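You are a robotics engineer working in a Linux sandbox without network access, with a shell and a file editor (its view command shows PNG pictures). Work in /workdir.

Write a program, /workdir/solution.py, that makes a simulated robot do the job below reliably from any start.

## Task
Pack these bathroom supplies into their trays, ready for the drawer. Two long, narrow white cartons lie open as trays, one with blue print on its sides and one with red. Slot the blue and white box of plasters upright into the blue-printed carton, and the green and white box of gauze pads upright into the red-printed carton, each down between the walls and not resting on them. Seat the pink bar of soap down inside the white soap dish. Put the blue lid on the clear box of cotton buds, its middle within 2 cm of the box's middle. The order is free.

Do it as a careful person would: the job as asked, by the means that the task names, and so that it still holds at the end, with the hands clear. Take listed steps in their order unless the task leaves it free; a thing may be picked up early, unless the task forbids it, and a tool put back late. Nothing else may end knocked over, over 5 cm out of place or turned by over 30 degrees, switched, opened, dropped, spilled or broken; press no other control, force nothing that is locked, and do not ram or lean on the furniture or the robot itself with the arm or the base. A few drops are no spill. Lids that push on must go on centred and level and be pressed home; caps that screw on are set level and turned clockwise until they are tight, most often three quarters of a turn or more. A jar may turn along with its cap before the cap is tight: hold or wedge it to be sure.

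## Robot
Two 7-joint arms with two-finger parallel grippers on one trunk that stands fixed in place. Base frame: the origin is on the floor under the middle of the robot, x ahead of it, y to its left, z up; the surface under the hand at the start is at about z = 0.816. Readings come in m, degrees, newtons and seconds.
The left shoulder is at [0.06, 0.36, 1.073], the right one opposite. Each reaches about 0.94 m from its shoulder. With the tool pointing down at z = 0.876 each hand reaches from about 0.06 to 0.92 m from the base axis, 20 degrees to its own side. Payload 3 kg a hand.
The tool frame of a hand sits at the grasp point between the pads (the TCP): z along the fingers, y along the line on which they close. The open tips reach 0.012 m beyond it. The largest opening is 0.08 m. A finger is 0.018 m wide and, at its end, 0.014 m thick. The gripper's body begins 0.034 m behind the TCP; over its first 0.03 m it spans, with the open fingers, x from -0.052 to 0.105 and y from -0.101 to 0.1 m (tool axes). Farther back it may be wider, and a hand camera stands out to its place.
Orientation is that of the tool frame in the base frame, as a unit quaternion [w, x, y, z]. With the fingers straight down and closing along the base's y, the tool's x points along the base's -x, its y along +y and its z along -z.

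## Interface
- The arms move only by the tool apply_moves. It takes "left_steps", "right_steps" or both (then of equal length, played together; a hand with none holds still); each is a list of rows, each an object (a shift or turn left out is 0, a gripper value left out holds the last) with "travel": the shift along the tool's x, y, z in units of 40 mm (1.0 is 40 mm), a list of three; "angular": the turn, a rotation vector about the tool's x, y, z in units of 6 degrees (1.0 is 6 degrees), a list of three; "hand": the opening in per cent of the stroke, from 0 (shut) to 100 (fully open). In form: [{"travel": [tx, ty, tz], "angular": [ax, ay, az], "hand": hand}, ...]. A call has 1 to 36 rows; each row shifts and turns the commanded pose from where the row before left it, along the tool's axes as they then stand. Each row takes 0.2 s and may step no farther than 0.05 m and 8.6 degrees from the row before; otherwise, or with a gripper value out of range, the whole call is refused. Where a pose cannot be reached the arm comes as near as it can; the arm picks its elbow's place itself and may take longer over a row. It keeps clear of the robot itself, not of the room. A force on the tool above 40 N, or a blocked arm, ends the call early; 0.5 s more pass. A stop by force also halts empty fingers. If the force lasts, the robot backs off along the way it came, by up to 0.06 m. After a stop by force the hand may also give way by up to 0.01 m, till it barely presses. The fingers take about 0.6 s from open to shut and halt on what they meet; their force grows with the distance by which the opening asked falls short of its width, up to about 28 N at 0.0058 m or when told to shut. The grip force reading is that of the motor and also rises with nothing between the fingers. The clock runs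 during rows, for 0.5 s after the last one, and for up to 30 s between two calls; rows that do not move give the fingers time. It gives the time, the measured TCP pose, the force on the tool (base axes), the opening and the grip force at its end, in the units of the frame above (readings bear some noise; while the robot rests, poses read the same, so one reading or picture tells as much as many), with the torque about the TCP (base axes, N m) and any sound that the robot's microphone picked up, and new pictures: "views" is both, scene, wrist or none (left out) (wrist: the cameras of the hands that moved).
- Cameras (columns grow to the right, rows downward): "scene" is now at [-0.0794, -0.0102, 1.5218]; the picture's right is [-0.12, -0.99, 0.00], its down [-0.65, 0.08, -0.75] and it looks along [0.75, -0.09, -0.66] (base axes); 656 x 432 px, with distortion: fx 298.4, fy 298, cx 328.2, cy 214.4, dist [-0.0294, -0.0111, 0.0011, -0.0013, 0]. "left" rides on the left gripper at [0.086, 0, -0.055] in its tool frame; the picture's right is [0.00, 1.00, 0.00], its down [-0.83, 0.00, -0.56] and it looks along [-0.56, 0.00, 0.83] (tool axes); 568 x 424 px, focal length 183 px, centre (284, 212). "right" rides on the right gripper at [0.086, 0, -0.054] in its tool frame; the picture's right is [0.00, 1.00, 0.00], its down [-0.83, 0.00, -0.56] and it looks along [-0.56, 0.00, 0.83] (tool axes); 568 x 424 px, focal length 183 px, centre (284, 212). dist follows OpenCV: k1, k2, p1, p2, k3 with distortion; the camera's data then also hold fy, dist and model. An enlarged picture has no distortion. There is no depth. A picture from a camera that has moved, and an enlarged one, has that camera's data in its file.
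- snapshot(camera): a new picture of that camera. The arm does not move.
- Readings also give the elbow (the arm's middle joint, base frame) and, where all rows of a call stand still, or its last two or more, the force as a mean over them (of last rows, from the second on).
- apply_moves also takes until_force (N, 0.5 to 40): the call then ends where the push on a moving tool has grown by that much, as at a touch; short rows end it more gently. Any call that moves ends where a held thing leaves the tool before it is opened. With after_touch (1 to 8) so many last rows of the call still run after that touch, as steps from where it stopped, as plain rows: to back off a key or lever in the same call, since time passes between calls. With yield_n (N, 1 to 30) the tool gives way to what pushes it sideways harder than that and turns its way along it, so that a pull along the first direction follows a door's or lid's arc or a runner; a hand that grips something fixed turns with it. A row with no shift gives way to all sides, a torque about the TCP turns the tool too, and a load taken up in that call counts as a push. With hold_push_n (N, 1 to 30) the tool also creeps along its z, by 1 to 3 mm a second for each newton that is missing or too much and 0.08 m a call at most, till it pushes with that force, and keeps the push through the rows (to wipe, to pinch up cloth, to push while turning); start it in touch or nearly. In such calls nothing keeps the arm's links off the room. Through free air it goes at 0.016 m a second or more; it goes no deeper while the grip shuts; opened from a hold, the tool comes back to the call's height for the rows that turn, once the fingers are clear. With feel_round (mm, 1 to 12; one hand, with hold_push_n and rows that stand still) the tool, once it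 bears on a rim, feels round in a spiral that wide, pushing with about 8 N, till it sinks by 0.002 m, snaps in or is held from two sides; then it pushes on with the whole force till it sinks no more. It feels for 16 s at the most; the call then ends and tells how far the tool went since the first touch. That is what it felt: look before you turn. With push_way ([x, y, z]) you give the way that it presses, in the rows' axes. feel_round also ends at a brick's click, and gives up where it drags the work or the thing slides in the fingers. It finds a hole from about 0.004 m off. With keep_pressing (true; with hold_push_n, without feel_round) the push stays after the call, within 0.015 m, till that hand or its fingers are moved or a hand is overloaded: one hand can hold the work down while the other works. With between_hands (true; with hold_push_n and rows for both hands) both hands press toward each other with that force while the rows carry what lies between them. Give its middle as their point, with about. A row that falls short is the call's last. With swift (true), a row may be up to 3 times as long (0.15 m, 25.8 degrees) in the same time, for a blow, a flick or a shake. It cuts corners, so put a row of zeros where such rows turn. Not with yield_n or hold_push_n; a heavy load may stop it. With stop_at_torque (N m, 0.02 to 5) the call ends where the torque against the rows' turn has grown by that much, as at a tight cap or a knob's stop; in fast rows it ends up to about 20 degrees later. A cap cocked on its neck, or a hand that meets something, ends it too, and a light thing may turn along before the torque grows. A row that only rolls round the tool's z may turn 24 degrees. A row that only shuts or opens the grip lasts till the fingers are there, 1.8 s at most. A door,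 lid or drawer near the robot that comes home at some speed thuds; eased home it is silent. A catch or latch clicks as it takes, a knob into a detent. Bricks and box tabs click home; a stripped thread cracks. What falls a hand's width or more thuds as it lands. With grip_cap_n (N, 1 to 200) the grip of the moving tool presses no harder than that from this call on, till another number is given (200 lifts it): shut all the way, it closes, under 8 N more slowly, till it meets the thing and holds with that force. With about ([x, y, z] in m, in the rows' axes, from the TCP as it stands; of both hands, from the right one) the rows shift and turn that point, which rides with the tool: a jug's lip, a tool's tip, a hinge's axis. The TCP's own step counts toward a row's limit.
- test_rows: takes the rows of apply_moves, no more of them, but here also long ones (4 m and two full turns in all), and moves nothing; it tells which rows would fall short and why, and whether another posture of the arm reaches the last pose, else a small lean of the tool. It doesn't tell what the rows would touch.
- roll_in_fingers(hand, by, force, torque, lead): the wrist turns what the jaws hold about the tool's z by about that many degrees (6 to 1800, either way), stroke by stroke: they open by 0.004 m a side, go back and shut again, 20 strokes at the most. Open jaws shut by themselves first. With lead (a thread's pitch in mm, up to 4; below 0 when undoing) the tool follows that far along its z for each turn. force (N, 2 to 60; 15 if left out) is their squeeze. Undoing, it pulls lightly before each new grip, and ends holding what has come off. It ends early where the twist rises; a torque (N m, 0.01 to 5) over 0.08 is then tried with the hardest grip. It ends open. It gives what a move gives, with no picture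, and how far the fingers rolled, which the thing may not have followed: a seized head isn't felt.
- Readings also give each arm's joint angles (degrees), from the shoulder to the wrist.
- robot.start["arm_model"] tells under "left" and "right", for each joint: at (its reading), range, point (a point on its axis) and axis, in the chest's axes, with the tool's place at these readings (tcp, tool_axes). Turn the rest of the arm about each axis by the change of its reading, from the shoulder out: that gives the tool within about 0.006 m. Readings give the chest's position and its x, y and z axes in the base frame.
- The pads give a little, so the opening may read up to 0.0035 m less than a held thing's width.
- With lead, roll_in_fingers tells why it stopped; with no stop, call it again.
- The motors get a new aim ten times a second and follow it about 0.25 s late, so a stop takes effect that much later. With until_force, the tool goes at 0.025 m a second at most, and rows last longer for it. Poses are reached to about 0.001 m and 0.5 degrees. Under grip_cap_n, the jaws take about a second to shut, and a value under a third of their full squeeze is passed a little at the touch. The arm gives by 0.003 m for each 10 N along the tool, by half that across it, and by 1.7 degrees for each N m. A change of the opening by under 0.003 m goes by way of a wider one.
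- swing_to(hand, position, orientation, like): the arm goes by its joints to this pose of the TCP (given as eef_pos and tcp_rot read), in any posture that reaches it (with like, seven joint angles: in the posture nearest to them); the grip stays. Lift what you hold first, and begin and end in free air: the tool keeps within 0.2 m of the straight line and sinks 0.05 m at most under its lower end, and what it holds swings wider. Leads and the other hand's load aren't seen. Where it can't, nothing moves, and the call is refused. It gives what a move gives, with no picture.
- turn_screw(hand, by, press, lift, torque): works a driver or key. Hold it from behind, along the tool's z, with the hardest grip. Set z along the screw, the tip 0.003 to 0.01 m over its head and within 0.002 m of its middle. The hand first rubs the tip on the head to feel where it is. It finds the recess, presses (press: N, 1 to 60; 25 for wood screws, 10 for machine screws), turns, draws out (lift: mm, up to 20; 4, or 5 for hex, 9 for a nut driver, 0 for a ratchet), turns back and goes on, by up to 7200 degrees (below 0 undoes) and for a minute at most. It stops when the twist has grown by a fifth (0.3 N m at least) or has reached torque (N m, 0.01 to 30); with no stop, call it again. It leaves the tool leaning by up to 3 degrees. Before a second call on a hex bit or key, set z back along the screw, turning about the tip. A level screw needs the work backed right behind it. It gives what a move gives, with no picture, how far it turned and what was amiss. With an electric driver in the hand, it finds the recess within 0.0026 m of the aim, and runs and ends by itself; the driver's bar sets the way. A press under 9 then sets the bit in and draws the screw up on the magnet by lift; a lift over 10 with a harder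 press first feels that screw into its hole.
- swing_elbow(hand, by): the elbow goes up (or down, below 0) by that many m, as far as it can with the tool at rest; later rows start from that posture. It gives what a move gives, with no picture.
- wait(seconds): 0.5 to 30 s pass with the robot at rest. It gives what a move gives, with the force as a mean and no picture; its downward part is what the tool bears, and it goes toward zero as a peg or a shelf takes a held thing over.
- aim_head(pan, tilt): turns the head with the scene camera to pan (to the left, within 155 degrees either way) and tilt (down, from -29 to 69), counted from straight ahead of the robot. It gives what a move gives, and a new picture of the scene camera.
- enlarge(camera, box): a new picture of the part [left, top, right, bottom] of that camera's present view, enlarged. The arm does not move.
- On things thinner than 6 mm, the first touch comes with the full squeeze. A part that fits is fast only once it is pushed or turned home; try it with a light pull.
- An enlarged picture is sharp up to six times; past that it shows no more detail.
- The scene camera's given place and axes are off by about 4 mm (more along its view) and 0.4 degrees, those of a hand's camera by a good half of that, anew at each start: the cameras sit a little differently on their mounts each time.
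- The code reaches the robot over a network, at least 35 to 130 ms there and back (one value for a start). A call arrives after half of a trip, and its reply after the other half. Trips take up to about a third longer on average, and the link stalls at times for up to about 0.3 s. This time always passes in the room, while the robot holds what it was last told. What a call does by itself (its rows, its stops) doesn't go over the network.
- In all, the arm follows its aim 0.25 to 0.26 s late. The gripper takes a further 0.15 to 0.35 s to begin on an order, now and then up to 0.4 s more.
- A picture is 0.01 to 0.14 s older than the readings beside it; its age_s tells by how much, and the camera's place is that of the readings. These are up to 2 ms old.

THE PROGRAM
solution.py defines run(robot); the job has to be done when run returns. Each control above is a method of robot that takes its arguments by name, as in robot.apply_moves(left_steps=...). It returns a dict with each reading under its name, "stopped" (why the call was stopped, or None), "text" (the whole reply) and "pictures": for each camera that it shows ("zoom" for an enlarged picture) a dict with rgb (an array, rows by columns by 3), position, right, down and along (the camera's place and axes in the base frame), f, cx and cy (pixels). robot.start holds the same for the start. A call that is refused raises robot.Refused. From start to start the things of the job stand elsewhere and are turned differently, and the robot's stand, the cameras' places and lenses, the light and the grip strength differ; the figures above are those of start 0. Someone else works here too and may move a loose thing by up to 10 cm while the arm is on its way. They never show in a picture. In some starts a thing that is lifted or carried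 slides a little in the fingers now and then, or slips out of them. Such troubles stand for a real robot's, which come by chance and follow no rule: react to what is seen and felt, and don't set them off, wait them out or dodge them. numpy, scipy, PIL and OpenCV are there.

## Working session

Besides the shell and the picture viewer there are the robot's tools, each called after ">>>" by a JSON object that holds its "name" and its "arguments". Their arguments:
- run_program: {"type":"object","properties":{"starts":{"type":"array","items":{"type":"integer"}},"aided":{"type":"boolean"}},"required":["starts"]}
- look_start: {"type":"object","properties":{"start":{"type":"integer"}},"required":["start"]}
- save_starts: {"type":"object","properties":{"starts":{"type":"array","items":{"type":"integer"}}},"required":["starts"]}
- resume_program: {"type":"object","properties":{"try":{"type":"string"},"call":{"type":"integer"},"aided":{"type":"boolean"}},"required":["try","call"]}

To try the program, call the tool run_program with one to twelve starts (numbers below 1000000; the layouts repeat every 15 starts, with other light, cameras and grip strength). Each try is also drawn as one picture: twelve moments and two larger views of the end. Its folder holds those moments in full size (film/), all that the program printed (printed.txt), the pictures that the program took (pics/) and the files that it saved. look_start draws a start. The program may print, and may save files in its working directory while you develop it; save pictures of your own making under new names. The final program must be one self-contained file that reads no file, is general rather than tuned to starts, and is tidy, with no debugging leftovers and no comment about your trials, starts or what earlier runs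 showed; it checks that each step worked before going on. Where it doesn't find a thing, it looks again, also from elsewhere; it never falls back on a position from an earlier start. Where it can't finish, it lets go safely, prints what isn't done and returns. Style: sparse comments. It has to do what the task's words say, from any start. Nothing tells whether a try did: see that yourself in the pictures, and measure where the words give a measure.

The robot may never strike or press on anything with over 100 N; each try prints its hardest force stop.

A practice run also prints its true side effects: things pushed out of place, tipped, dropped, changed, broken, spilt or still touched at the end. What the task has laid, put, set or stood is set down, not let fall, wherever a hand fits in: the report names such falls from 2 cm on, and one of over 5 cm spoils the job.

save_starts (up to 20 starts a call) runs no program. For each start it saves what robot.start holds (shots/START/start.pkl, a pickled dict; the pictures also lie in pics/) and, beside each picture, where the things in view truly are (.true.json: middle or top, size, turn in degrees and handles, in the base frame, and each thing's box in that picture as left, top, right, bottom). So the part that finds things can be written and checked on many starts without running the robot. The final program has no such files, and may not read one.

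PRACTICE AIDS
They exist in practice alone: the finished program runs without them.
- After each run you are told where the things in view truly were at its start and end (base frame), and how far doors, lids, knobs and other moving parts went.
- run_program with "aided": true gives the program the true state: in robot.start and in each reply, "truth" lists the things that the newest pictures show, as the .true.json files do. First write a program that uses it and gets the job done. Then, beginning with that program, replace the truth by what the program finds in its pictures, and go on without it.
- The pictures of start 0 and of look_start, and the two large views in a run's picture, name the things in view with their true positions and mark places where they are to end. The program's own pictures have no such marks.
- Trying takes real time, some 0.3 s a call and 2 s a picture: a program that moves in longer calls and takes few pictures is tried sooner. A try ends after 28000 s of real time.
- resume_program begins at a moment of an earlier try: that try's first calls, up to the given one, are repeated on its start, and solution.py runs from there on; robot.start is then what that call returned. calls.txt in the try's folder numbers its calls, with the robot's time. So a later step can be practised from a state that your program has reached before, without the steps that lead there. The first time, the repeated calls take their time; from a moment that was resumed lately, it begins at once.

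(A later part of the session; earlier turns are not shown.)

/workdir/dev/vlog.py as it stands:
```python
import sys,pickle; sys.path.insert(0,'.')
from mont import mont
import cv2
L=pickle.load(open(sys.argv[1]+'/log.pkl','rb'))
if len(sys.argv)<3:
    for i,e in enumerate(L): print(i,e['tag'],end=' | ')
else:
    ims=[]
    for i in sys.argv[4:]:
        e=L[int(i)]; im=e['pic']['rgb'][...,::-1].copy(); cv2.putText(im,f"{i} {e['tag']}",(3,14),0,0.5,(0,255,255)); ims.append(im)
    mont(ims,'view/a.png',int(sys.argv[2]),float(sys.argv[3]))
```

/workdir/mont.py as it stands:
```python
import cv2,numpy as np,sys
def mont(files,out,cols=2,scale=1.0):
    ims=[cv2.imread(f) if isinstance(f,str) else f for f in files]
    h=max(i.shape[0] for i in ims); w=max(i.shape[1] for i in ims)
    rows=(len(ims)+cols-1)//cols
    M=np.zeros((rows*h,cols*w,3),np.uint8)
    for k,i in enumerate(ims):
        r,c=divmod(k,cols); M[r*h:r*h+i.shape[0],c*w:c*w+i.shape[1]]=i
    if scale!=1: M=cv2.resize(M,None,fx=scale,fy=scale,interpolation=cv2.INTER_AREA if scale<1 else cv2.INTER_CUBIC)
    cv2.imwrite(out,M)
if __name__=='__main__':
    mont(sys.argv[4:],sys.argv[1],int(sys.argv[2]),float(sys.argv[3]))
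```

```bash
cd /workdir && for s in 15 16 17; do echo == $s; sed -n '/scan #/,$p' runs/034_start$s/out.txt | grep -vE "check_home|track #|check_hold #" | cut -c1-190 | head -75; done
```

```text
== 15
  scan #40 c75 wall 1.048 42429 
  plan #40 c75 PLAN gauze right cost 4.7 gap 14 grasp [-5.6  0.   0. ] tilt [0. 0.] creep [ 48.8 -90.5] 
  pick #43 c85 w 0.0252 t 145.2 0.63/1.00
   DROP gauze row 2 of 14 [0.4509, -0.1211, 0.9564]
>> The gauze: the right hand did not arrive (the held thing left the tool (dev)).
  inspect #47 c98 gauze NONE [378. -69. 890.] err [18.1 -2.2 35. ] -85.8 tilt 34/90 fit 0.41/0.84 |  0.40/0.87 0.22/0.84
     block #52 gauze 250 0.28 err [10.2 -0.7 19.1] -59.9 tilt 60/90
     block #52 gauze lying back up 250 0.56 err [ 0.7  0.1 -0.4] -1.6 tilt 89/90
     block #52 gauze lying right up 250 0.30 err [  3.1 -18.  -13.8] -5.0 tilt 90/90
  inspect_toppled #54 c113 gauze lying back up [381. -51. 854.] err [-1.3  0.4 -0.8] -0.3 tilt 91/90 fit 0.89/1.00 | -0.18 -0.22 0.85 0.89 | 0.89/1.00 0.89/1.00
  verify #54 c113 gauze UNDONE t 195.1 
  plan #54 c113 PLAN gauze lying back up right cost 1.7 gap 31 grasp [4.5 0.  0. ] tilt [0. 0.] creep [0. 0.] 
  pick #57 c123 w 0.0716 t 222.3 0.91/0.95
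  inspect #62 c139 gauze [377.  83. 868.] err [ 0.7 -0.2  0.5] -0.3 tilt 0/0 fit 0.81/1.00 |  0.83/1.00 0.81/1.00
  inspect #63 c142 red carton [ 470. -198.  835.] err [-1.9 -0.3 -0. ] 0.3 tilt 0/0 fit 0.67/1.00 |  0.57/1.00 0.56/1.00
  verify #63 c142 gauze UNDONE t 260.9 
  plan #63 c142 PLAN gauze left cost 1.4 gap 25 grasp [3.5 0.  0. ] tilt [0. 0.] creep [ 40.9 -72.9] 
  pick #66 c153 w 0.0253 t 293.4 0.68/0.77
  lower #70 c161 True miss [ 0.1  0.8 -0.8] 
  inspect #72 c170 gauze [ 469. -200.  871.] err [-0.3 -0.6  0.5] 0.2 tilt 0/0 fit 0.86/1.00 |  0.87/1.00 0.86/1.00
  inspect #73 c172 red carton [ 471. -198.  835.] err [-1.9  0.9 -0. ] -0.6 tilt 0/0 fit 0.66/0.54 |  0.51/0.55 0.30/0.75
  verify #73 c172 gauze DONE t 337.5 
  plan #73 c172 PLAN plasters left cost 0.5 gap 50 grasp [-0.3  0.   0. ] tilt [0. 0.] creep [37.1 19.5] 
  pick #76 c183 w 0.0254 t 366.8 0.65/0.79
   DROP plasters row 1 of 13 [0.4525, 0.1451, 0.9561]
>> The plasters: the left hand did not arrive (the held thing left the tool (dev)).
  inspect #79 c194 plasters NONE [470. 102. 868.] err [-114.   -49.8    0.5] 2.5 tilt 0/0 fit 0.27/1.00 |  0.27/1.00 0.19/1.00
     block #84 plasters 250 0.72 err [ 0.7 -2.4  0.5] 0.6 tilt 0/0
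     block #84 plasters lying back up 250 0.38 err [-8.3 -2.5 26.7] 9.4 tilt 44/0
     block #84 plasters lying right up 250 0.58 err [-2.2 -1.8 15.9] 58.8 tilt 89/0
  inspect #86 c209 plasters [430. 220. 868.] err [-0.3 -0.2  0.5] -0.6 tilt 0/0 fit 0.87/1.00 |  0.87/1.00 0.87/1.00
  inspect #87 c211 blue carton [471.  80. 835.] err [ 0.1  0.7 -0. ] -0.3 tilt 0/0 fit 0.85/1.00 |  0.74/1.00 0.69/1.00
  verify #87 c211 plasters UNDONE t 418.3 
  plan #87 c211 PLAN plasters right cost 0.5 gap 50 grasp [-0.  0.  0.] tilt [0. 0.] creep [0.8 1.7] 
  pick #90 c222 w 0.0253 t 451.8 0.60/0.88
  lower #94 c230 True miss [-1.6 -1.2  0.2] 
  inspect #96 c239 plasters [469.  79. 871.] err [ 0.2 -0.2  0.5] -0.4 tilt 0/0 fit 0.86/1.00 |  0.87/1.00 0.86/1.00
  inspect #97 c241 blue carton [471.  80. 835.] err [-0.1  0.8 -0. ] -0.1 tilt 0/0 fit 0.87/0.54 |  0.63/0.55 0.54/0.54
  verify #97 c241 plasters DONE t 495.2 
  inspect #99 c246 gauze [ 469. -200.  871.] err [-0.3 -0.7  0.5] 0.2 tilt 0/0 fit 0.86/1.00 |  0.86/1.00 0.86/1.00
  inspect #100 c248 red carton [ 471. -199.  835.] err [-1.2  0.8 -0. ] -0.8 tilt 0/0 fit 0.66/0.54 |  0.31/0.75 0.45/0.54
  verify #100 c248 gauze DONE t 512.4 
>> gauze -> red carton: done
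>> plasters -> blue carton: done
END t 515.4 cpu 161 pics 101 calls 249
== 16
  scan #39 c72 wall 1.100 30525 
  plan #39 c72 PLAN gauze right cost 1.7 gap 50 grasp [-0.1  0.   0. ] tilt [0. 0.] creep [0.7 0. ] 
  pick #42 c82 w 0.0254 t 135.2 0.63/0.81
   DROP gauze row 9 of 21 [0.5077, -0.242, 0.9554]
>> The gauze: the right hand did not arrive (the held thing left the tool (dev)).
  inspect #46 c95 gauze NONE [ 512. -211.  868.] err [ 2.4 81.  18.3] -16.7 tilt 0/90 fit 0.26/1.00 |  0.30/1.00 0.26/1.00
     block #51 gauze 250 0.38 err [14.5 13.4 12.9] 88.6 tilt 46/90
     block #51 gauze lying back up 250 0.54 err [ 1.5 -1.7  0. ] -1.4 tilt 90/90
     block #51 gauze lying right up 250 0.49 err [ 1.6 -0.6 -0.4] -2.0 tilt 90/90
  inspect_toppled #53 c110 gauze lying back up [ 550. -139.  848.] err [-0.2 -1.2 -1.9] -0.5 tilt 90/90 fit 0.85/1.00 | 0.85 0.65 0.18 0.11 | 0.11/1.00 0.85/1.00
  verify #53 c110 gauze UNDONE t 183.0 
  plan #53 c110 PLAN gauze NONE 
  plan #53 c110 PLAN plasters left cost 0.5 gap 50 grasp [0. 0. 0.] tilt [0. 0.] creep [ 57.9 -23.9] 
  pick #56 c121 w 0.0254 t 219.2 0.68/0.86
   DROP plasters row 4 of 13 [0.5148, -0.0029, 0.9564]
>> The plasters: the left hand did not arrive (the held thing left the tool (dev)).
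   MOVED plasters [0.514, 0.043, 0.909] 73.0 -> [0.521, 0.041, 0.907] 71.0 30 at release plasters 229.2
   MOVED plasters [0.521, 0.041, 0.907] 71.0 -> [0.558, 0.02, 0.858] 66.0 116 at withdraw plasters 231.4
  inspect #60 c134 plasters NONE [519. -63. 862.] err [-91.8   2.2   4.1] 19.0 tilt 14/116 fit 0.40/0.98 |  0.40/0.98 0.28/1.00
     block #65 plasters 250 0.35 err [ 1.9 -4.   9.5] -2.3 tilt 47/116
     block #65 plasters lying back up 250 0.55 err [ 0.2  2.2 -1. ] -0.9 tilt 114/116
     block #65 plasters lying right up 250 0.29 err [ 1.5 -0.2  4.9] -76.6 tilt 103/116
  inspect_toppled #67 c149 plasters lying back up [557.  19. 858.] err [-0.4 -1.  -1.1] 0.9 tilt 115/116 fit 0.82/1.00 | 0.82 0.20 0.18 0.28 | 0.28/1.00 0.82/1.00
  verify #67 c149 plasters UNDONE t 265.7 
  plan #67 c149 PLAN gauze NONE 
  plan #67 c149 PLAN plasters lying back up right cost 12.9 gap 6 grasp [-23.2   0.    0. ] tilt [0. 0.] creep [0. 0.] 
  pick failed #69 call 156: a finger met something on the way down []
>> The plasters lying back up: a finger met something on the way down.
  inspect_toppled #71 c164 plasters lying back up [558.  20. 857.] err [ 0.8 -1.1 -1.2] 0.5 tilt 115/115 fit 0.82/1.00 | 0.82 0.22 0.20 0.17 | 0.17/1.00 0.82/1.00
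  verify #71 c164 plasters UNDONE t 315.2 
  plan #71 c164 PLAN gauze NONE 
  plan #71 c164 PLAN plasters lying back up DRAG left cost 9.0 gap 50 [16.3 77.2] way [123.6   0.5   0. ] 
   MOVED plasters [0.558, 0.021, 0.858] 66.0 -> [0.561, 0.021, 0.857] 67.0 115 at drag plasters lying back up 354.4
   MOVED plasters [0.561, 0.021, 0.857] 67.0 -> [0.564, 0.027, 0.856] 66.0 113 at drag plasters lying back up 356.3
   MOVED plasters [0.564, 0.027, 0.856] 66.0 -> [0.565, 0.03, 0.857] 66.0 113 at drag plasters lying back up 359.3
   MOVED plasters [0.565, 0.032, 0.855] 66.0 -> [0.567, 0.026, 0.855] 66.0 112 at drag plasters lying back up 363.4
  drag #72 c178 F [-0.6, 0.5, -1.0] went [16.6 77.4  0.3] 
  inspect_toppled #74 c186 plasters lying back up NONE [569.  96. 856.] err [-12.2  68.7   2.5] 13.2 tilt 110/112 fit 0.40/1.00 | 0.40 0.29 0.13 0.23 | 0.23/1.00 0.40/1.00
     block #79 plasters 250 0.26 err [ 3.5  2.4 13.4] 4.1 tilt 47/112
     block #79 plasters lying back up 250 0.43 err [ 0.5  1.1 -2. ] 0.6 tilt 113/112
     block #79 plasters lying right up 250 0.25 err [-3.2 13.6 -5.3] -2.2 tilt 104/112
  inspect_toppled #81 c202 plasters lying back up [566.  25. 854.] err [ 0.  -0.9 -1.8] 0.6 tilt 111/112 fit 0.83/1.00 | 0.83 0.14 0.14 0.34 | 0.34/1.00 0.83/1.00
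  verify #81 c202 plasters UNDONE t 409.2 
  plan #81 c202 PLAN gauze NONE 
  plan #81 c202 PLAN plasters lying back up right cost 9.1 gap 12 grasp [-21.6   0.    0. ] tilt [0. 0.] creep [0. 0.] 
  pick failed #83 call 209: a finger met something on the way down []
>> The plasters lying back up: a finger met something on the way down.
  inspect_toppled #85 c217 plasters lying back up [566.  25. 854.] err [ 0.2 -1.6 -1.7] 1.1 tilt 112/112 fit 0.82/1.00 | 0.82 0.15 0.16 0.25 | 0.25/1.00 0.82/1.00
  verify #85 c217 plasters UNDONE t 464.3 
  plan #85 c217 PLAN gauze NONE 
  plan #85 c217 PLAN plasters lying back up DRAG right cost 8.1 gap 43 [-1.3 78.2] way [-118.6    0.     0.2] 
   MOVED plasters [0.567, 0.027, 0.854] 66.0 -> [0.569, 0.034, 0.854] 66.0 111 at drag plasters lying back up 504.4
   MOVED plasters [0.569, 0.034, 0.854] 66.0 -> [0.57, 0.039, 0.855] 67.0 110 at drag plasters lying back up 507.3
   MOVED plasters [0.57, 0.039, 0.853] 66.0 -> [0.571, 0.047, 0.854] 66.0 109 at drag plasters lying back up 510.2
   MOVED plasters [0.571, 0.047, 0.854] 66.0 -> [0.572, 0.051, 0.854] 52.0 90 at drag plasters lying back up 512.6
   MOVED blue carton [0.518, -0.019, 0.835] -89.0 -> [0.515, -0.023, 0.835] -88.0 0 at drag plasters lying back up 512.6
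  drag failed #86 call 229: the fingers did not meet it []
>> The plasters lying back up: the fingers did not meet it.
   MOVED plasters [0.572, 0.051, 0.854] 52.0 -> [0.575, 0.056, 0.852] 35.0 90 at withdraw plasters lying back up 514.8
  inspect_toppled #88 c237 plasters lying back up NONE [576.  94. 855.] err [-14.6  32.1  13.7] 48.1 tilt 123/90 fit 0.48/1.00 | 0.41 0.18 0.09 0.30 | 0.30/1.00 0.48/1.00
     block #93 plasters 250 0.34 err [19.9 -5.9 10. ] 88.8 tilt 46/90
     block #93 plasters lying back up 250 0.39 err [18.9 -6.2 22.6] 82.1 tilt 125/90
     block #93 plasters lying right up 250 0.45 err [-2.9  5.2 -0.2] 21.6 tilt 90/90
  inspect_toppled #95 c252 plasters lying left up [576.  57. 852.] err [0.5 1.2 0.1] 58.4 tilt 91/90 fit 0.83/1.00 | 0.38 0.83 0.36 0.20 | 0.20/1.00 0.83/1.00
  verify #95 c252 plasters UNDONE t 551.4 
  plan #95 c252 PLAN gauze NONE 
  plan #95 c252 PLAN plasters lying left up right cost 0.7 gap 28 grasp [-1.1  0.   0. ] tilt [0. 0.] creep [0. 0.] 
  pick #98 c263 w 0.0253 t 602.1 0.53/0.98
   MOVED plasters [0.42, 0.17, 0.873] -10.0 -> [0.411, 0.172, 0.868] -10.0 0 at release plasters lying left up 614.4
  inspect #103 c279 plasters [412. 172. 868.] err [ 1.  -0.1  0.3] 0.1 tilt 0/0 fit 0.88/1.00 |  0.88/1.00 0.88/1.00
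  inspect #104 c282 blue carton [516. -24. 835.] err [ 0.6  0.5 -0.2] -0.3 tilt 0/0 fit 0.79/1.00 |  0.68/1.00 0.64/1.00
  verify #104 c282 plasters UNDONE t 642.1 
  plan #104 c282 PLAN gauze NONE 
  plan #104 c282 PLAN plasters left cost 0.5 gap 50 grasp [-0.2  0.   0. ] tilt [0. 0.] creep [ 64.9 -54. ] 
  pick #107 c293 w 0.0253 t 692.0 0.63/0.87
== 17
  scan #39 c72 wall 1.050 34491 
  plan #39 c72 PLAN gauze right cost 0.9 gap 37 grasp [0. 0. 0.] tilt [0. 0.] creep [ 70.4 -80. ] 
  pick #42 c82 w 0.0254 t 140.2 0.58/0.80
   DROP gauze row 1 of 16 [0.4395, -0.1752, 0.9577]
>> The gauze: the right hand did not arrive (the held thing left the tool (dev)).
  inspect #46 c95 gauze [ 431. -136.  868.] err [ 0.5 -0.2 -0.2] 0.6 tilt 0/0 fit 0.83/1.00 |  0.84/1.00 0.83/1.00
  inspect #47 c97 red carton [ 469. -298.  834.] err [-1.5 -0.7 -0.7] 0.5 tilt 0/0 fit 0.64/1.00 |  0.56/1.00 0.56/1.00
  verify #47 c97 gauze UNDONE t 172.3 
  plan #47 c97 PLAN gauze left cost 0.6 gap 50 grasp [0.1 0.  0. ] tilt [0. 0.] creep [ -8.8 -27.1] 
  pick #50 c108 w 0.0256 t 203.5 0.63/0.89
  lower #54 c116 True miss [0.3 1.4 0.1] 
  inspect #56 c125 gauze [ 469. -299.  871.] err [ 0.7  0.4 -0.2] 0.6 tilt 0/0 fit 0.84/1.00 |  0.85/1.00 0.84/1.00
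  inspect #57 c127 red carton [ 470. -299.  834.] err [-1.3  0.1 -0.7] -0.5 tilt 0/0 fit 0.72/0.53 |  0.32/0.75 0.50/0.55
  verify #57 c127 gauze DONE t 240.1 
  plan #57 c127 PLAN plasters left cost 0.5 gap 50 grasp [-0.1  0.   0. ] tilt [0. 0.] creep [ 49.8 -10.5] 
  pick #60 c138 w 0.0256 t 267.5 0.68/0.87
   DROP plasters row 2 of 13 [0.4457, 0.0187, 0.9569]
>> The plasters: the left hand did not arrive (the held thing left the tool (dev)).
  inspect #64 c151 plasters NONE [405.  -7. 908.] err [96.3 43.4 57.4] 76.2 tilt 26/90 fit 0.22/1.00 |  0.22/1.00 0.08/1.00
     block #69 plasters 250 0.37 err [11.9 -7.1 11.3] -88.8 tilt 44/90
     block #69 plasters lying back up 250 0.51 err [ 2.5  1.9 -0. ] 0.4 tilt 90/90
     block #69 plasters lying right up 250 0.51 err [ 3.7 -0.  -1.8] 1.3 tilt 90/90
  inspect_toppled #71 c167 plasters lying front up [475.  73. 849.] err [-0.   2.3 -1.2] 0.5 tilt 90/90 fit 0.84/1.00 | 0.84 0.35 0.27 0.35 | 0.35/1.00 0.84/1.00
  verify #71 c167 plasters UNDONE t 320.3 
  plan #71 c167 PLAN plasters NONE 
  plan #71 c167 PLAN plasters lying front up DRAG left cost 1.0 gap 46 [-5.4 70.7] way [131.2   0.5  -0. ] 
   MOVED plasters [0.474, 0.073, 0.851] -155.0 -> [0.478, 0.075, 0.848] -147.0 90 at drag plasters lying front up 357.8
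  drag #72 c180 F [0.4, 0.6, 0.4] went [-7.1 69.7 -6.5] 
  inspect_toppled #74 c188 plasters lying right up NONE [466. 174. 843.] err [-75.3   6.6 -64.3] 19.4 tilt 110/90 fit 0.25/1.00 | 0.22 0.19 -0.02 0.00 | 0.00/1.00 0.25/1.00
     block #79 plasters 250 0.29 err [ 16.4 -16.9  13.4] -86.7 tilt 46/90
     block #79 plasters lying back up 250 0.50 err [-2.5  1.1 -0.9] -0.1 tilt 90/90
     block #79 plasters lying right up 250 0.36 err [-3.3 -1.7  4.3] 2.8 tilt 90/90
  inspect_toppled #81 c203 plasters lying front up [478.  77. 846.] err [-0.3  1.5 -0.7] -0.3 tilt 89/90 fit 0.85/1.00 | 0.31 0.85 0.01 0.29 | 0.29/1.00 0.85/1.00
  verify #81 c203 plasters UNDONE t 409.5 
  plan #81 c203 PLAN plasters NONE 
  plan #81 c203 PLAN plasters lying front up DRAG left cost 0.8 gap 46 [-4.6 66.8] way [116.4  -0.2   0.4] 
  drag #82 c216 F [-0.2, -0.6, 0.5] went [-4.  66.7 -9.1] 
  inspect_toppled #84 c224 plasters lying front up NONE [462. 154. 829.] err [ 62.1 -50.2 -11.8] 15.5 tilt 68/90 fit 0.26/1.00 | 0.12 0.19 0.11 0.34 | 0.34/1.00 0.26/1.00
     block #89 plasters 250 0.32 err [ 19.3 -12.8  15.5] -83.7 tilt 46/90
     block #89 plasters lying back up 250 0.53 err [ 0.2  0.7 -1.3] -0.2 tilt 90/90
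     block #89 plasters lying right up 250 0.41 err [-1.  -1.4  3.9] 3.5 tilt 90/90
  inspect_toppled #91 c239 plasters lying front up [478.  78. 846.] err [-0.4  1.7 -1. ] -0.5 tilt 89/90 fit 0.85/1.00 | 0.35 0.85 0.01 0.32 | 0.32/1.00 0.85/1.00
  verify #91 c239 plasters UNDONE t 506.2 
  plan #91 c239 PLAN plasters NONE 
  plan #91 c239 PLAN plasters lying front up DRAG left cost 0.8 gap 44 [-5.9 65.4] way [108.7  -0.7  -1.4] 
  drag #92 c252 F [-0.2, -0.1, -0.1] went [ -6.3  66.6 -10.7] 
  inspect_toppled #94 c260 plasters lying front up NONE [459. 156. 834.] err [ 66.9 -45.5 -10.4] 13.5 tilt 69/90 fit 0.26/1.00 | 0.11 0.19 0.13 0.34 | 0.34/1.00 0.26/1.00
     block #99 plasters 250 0.26 err [ 14.3 -15.3  13.8] -86.2 tilt 46/90
     block #99 plasters lying back up 250 0.52 err [-0.3  1.3 -0.7] 2.5 tilt 91/90
     block #99 plasters lying right up 250 0.37 err [-0.1 -0.6  3.1] 0.5 tilt 90/90
  inspect_toppled #101 c275 plasters lying front up [477.  79. 846.] err [-1.   0.9 -1.5] 1.1 tilt 90/90 fit 0.86/1.00 | 0.37 0.86 -0.02 0.29 | 0.29/1.00 0.86/1.00
  verify #101 c275 plasters UNDONE t 598.4 
  plan #101 c275 PLAN plasters NONE 
  plan #101 c275 PLAN plasters lying front up DRAG left cost 0.8 gap 46 [-5.1 64.6] way [114.9  -0.7  -0.2] 
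  drag #102 c288 F [-0.8, 0.2, -0.4] went [-7.9 65.4 -9. ] 
  inspect_toppled #104 c296 plasters lying front up NONE [460. 155. 828.] err [ 62.4 -48.8 -11.9] 10.0 tilt 71/90 fit 0.28/1.00 | 0.12 0.19 0.12 0.35 | 0.35/1.00 0.28/1.00
     block #109 plasters 250 0.27 err [-11.2 -14.3  20.9] 80.2 tilt 48/90
     block #109 plasters lying back up 250 0.48 err [-1.4  1.8 -1.8] 0.7 tilt 90/90
     block #109 plasters lying right up 250 0.36 err [ 1.2 -2.5  8.3] 8.6 tilt 93/90
  inspect_toppled #111 c311 plasters lying front up [477.  80. 846.] err [-0.3  1.6 -0.9] 0.2 tilt 90/90 fit 0.86/1.00 | 0.34 0.86 -0.02 0.29 | 0.29/1.00 0.86/1.00
  verify #111 c311 plasters UNDONE t 681.5 
  plan #111 c311 PLAN plasters NONE 
  plan #111 c311 PLAN plasters lying front up DRAG left cost 0.7 gap 48 [-5.1 62.8] way [108.4  -0.8  -0. ] 
  drag #112 c324 F [-0.2, 0.3, -0.2] went [-3.5 61.9 -8.2] 
  inspect_toppled #114 c332 plasters lying front up NONE [460. 154. 827.] err [ 63.5 -46.2 -10.8] 8.7 tilt 73/90 fit 0.29/1.00 | 0.12 0.18 0.12 0.35 | 0.35/1.00 0.29/1.00
     block #119 plasters 250 0.28 err [ 19.6 -13.7  15. ] -85.9 tilt 46/90
     block #119 plasters lying back up 250 0.49 err [ 1.2 -1.1 -1.4] 0.6 tilt 90/90
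     block #119 plasters lying right up 250 0.35 err [ 0.9 -1.5  5.5] 5.6 tilt 90/90
  inspect_toppled #121 c347 plasters lying front up [477.  79. 847.] err [-0.8 -0.  -0.4] 1.0 tilt 90/90 fit 0.86/1.00 | 0.39 0.86 -0.02 0.30 | 0.30/1.00 0.86/1.00
  verify #121 c347 plasters UNDONE t 765.6 
  plan #121 c347 PLAN plasters NONE 
  plan #121 c347 PLAN plasters lying front up DRAG right cost 0.6 gap 50 [-4.1 58. ] way [-90.    0.2   0.2] 
  drag #122 c361 F [1.1, 0.1, -0.8] went [-4.1 59.1 -8.5] 
  inspect_toppled #124 c369 plasters lying front up NONE [461. 143. 827.] err [ 63.8 -27.2   6.6] -11.1 tilt 94/90 fit 0.32/1.00 | 0.13 0.17 0.13 0.36 | 0.36/1.00 0.32/1.00
     block #129 plasters 250 0.28 err [ 16.4 -14.5  14.4] -79.1 tilt 46/90
```

```bash
cd /workdir && python3 dev/vlog.py runs/034_start16 3 0.9 52 53 46 66 67 68 && cp view/a.png view/b.png && python3 dev/vlog.py runs/034_start17 3 0.9 65 70 71 72 80 81; sed -n '/scan #/,$p' runs/034_start16/out.txt | grep -E "PLAN gauze|drag #" | tail -22 | cut -c1-150
```

```text
  drag #118 c346 F [-1.0, -0.4, 0.3] went [30.3 -4.7 -2.3] 
  plan #120 c354 PLAN gauze NONE 
  plan #120 c354 PLAN gauze lying back up DRAG right cost 8.0 gap 37 [30.  -4.3] way [-99.4   0.9   0.1] 
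  drag #121 c367 F [0.4, 0.4, 0.0] went [29.3 -4.   2.6] 
  plan #123 c375 PLAN gauze NONE 
  plan #123 c375 PLAN gauze lying back up DRAG right cost 8.0 gap 37 [29.9 -5.2] way [-104.5    0.7    0.6] 
  drag #124 c388 F [0.2, 0.1, -0.4] went [30.1 -3.8  3.7] 
  plan #126 c396 PLAN gauze NONE 
  plan #126 c396 PLAN gauze lying back up DRAG right cost 8.0 gap 37 [30.7 -3.6] way [-99.    0.9   0.3] 
  drag #127 c409 F [-0.8, -0.1, 0.6] went [31.3 -3.2  3. ] 
  plan #129 c417 PLAN gauze NONE 
  plan #129 c417 PLAN gauze lying back up DRAG right cost 8.0 gap 37 [30.  -4.9] way [-95.6   2.3   0.5] 
  drag #130 c430 F [0.3, 0.2, -0.1] went [28.5 -4.9  3.6] 
  plan #132 c438 PLAN gauze NONE 
  plan #132 c438 PLAN gauze lying back up DRAG right cost 8.0 gap 37 [30.3 -4.9] way [-96.5   1.6  -1.5] 
  drag #133 c451 F [0.7, -0.1, 0.8] went [30.3 -5.2  4.3] 
  plan #135 c459 PLAN gauze NONE 
  plan #135 c459 PLAN gauze lying back up DRAG right cost 8.0 gap 38 [30.7 -2.9] way [-100.4    0.8    0.9] 
  drag #136 c472 F [-0.4, 0.1, 0.5] went [30.7 -4.6  3.3] 
  plan #138 c480 PLAN gauze NONE 
  plan #138 c480 PLAN gauze lying back up DRAG right cost 7.3 gap 40 [32.6 -0.1] way [-106.6    1.1   -1.3] 
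  drag #139 c493 F [0.2, 0.7, 0.5] went [32.1  0.2  1.6] 
```

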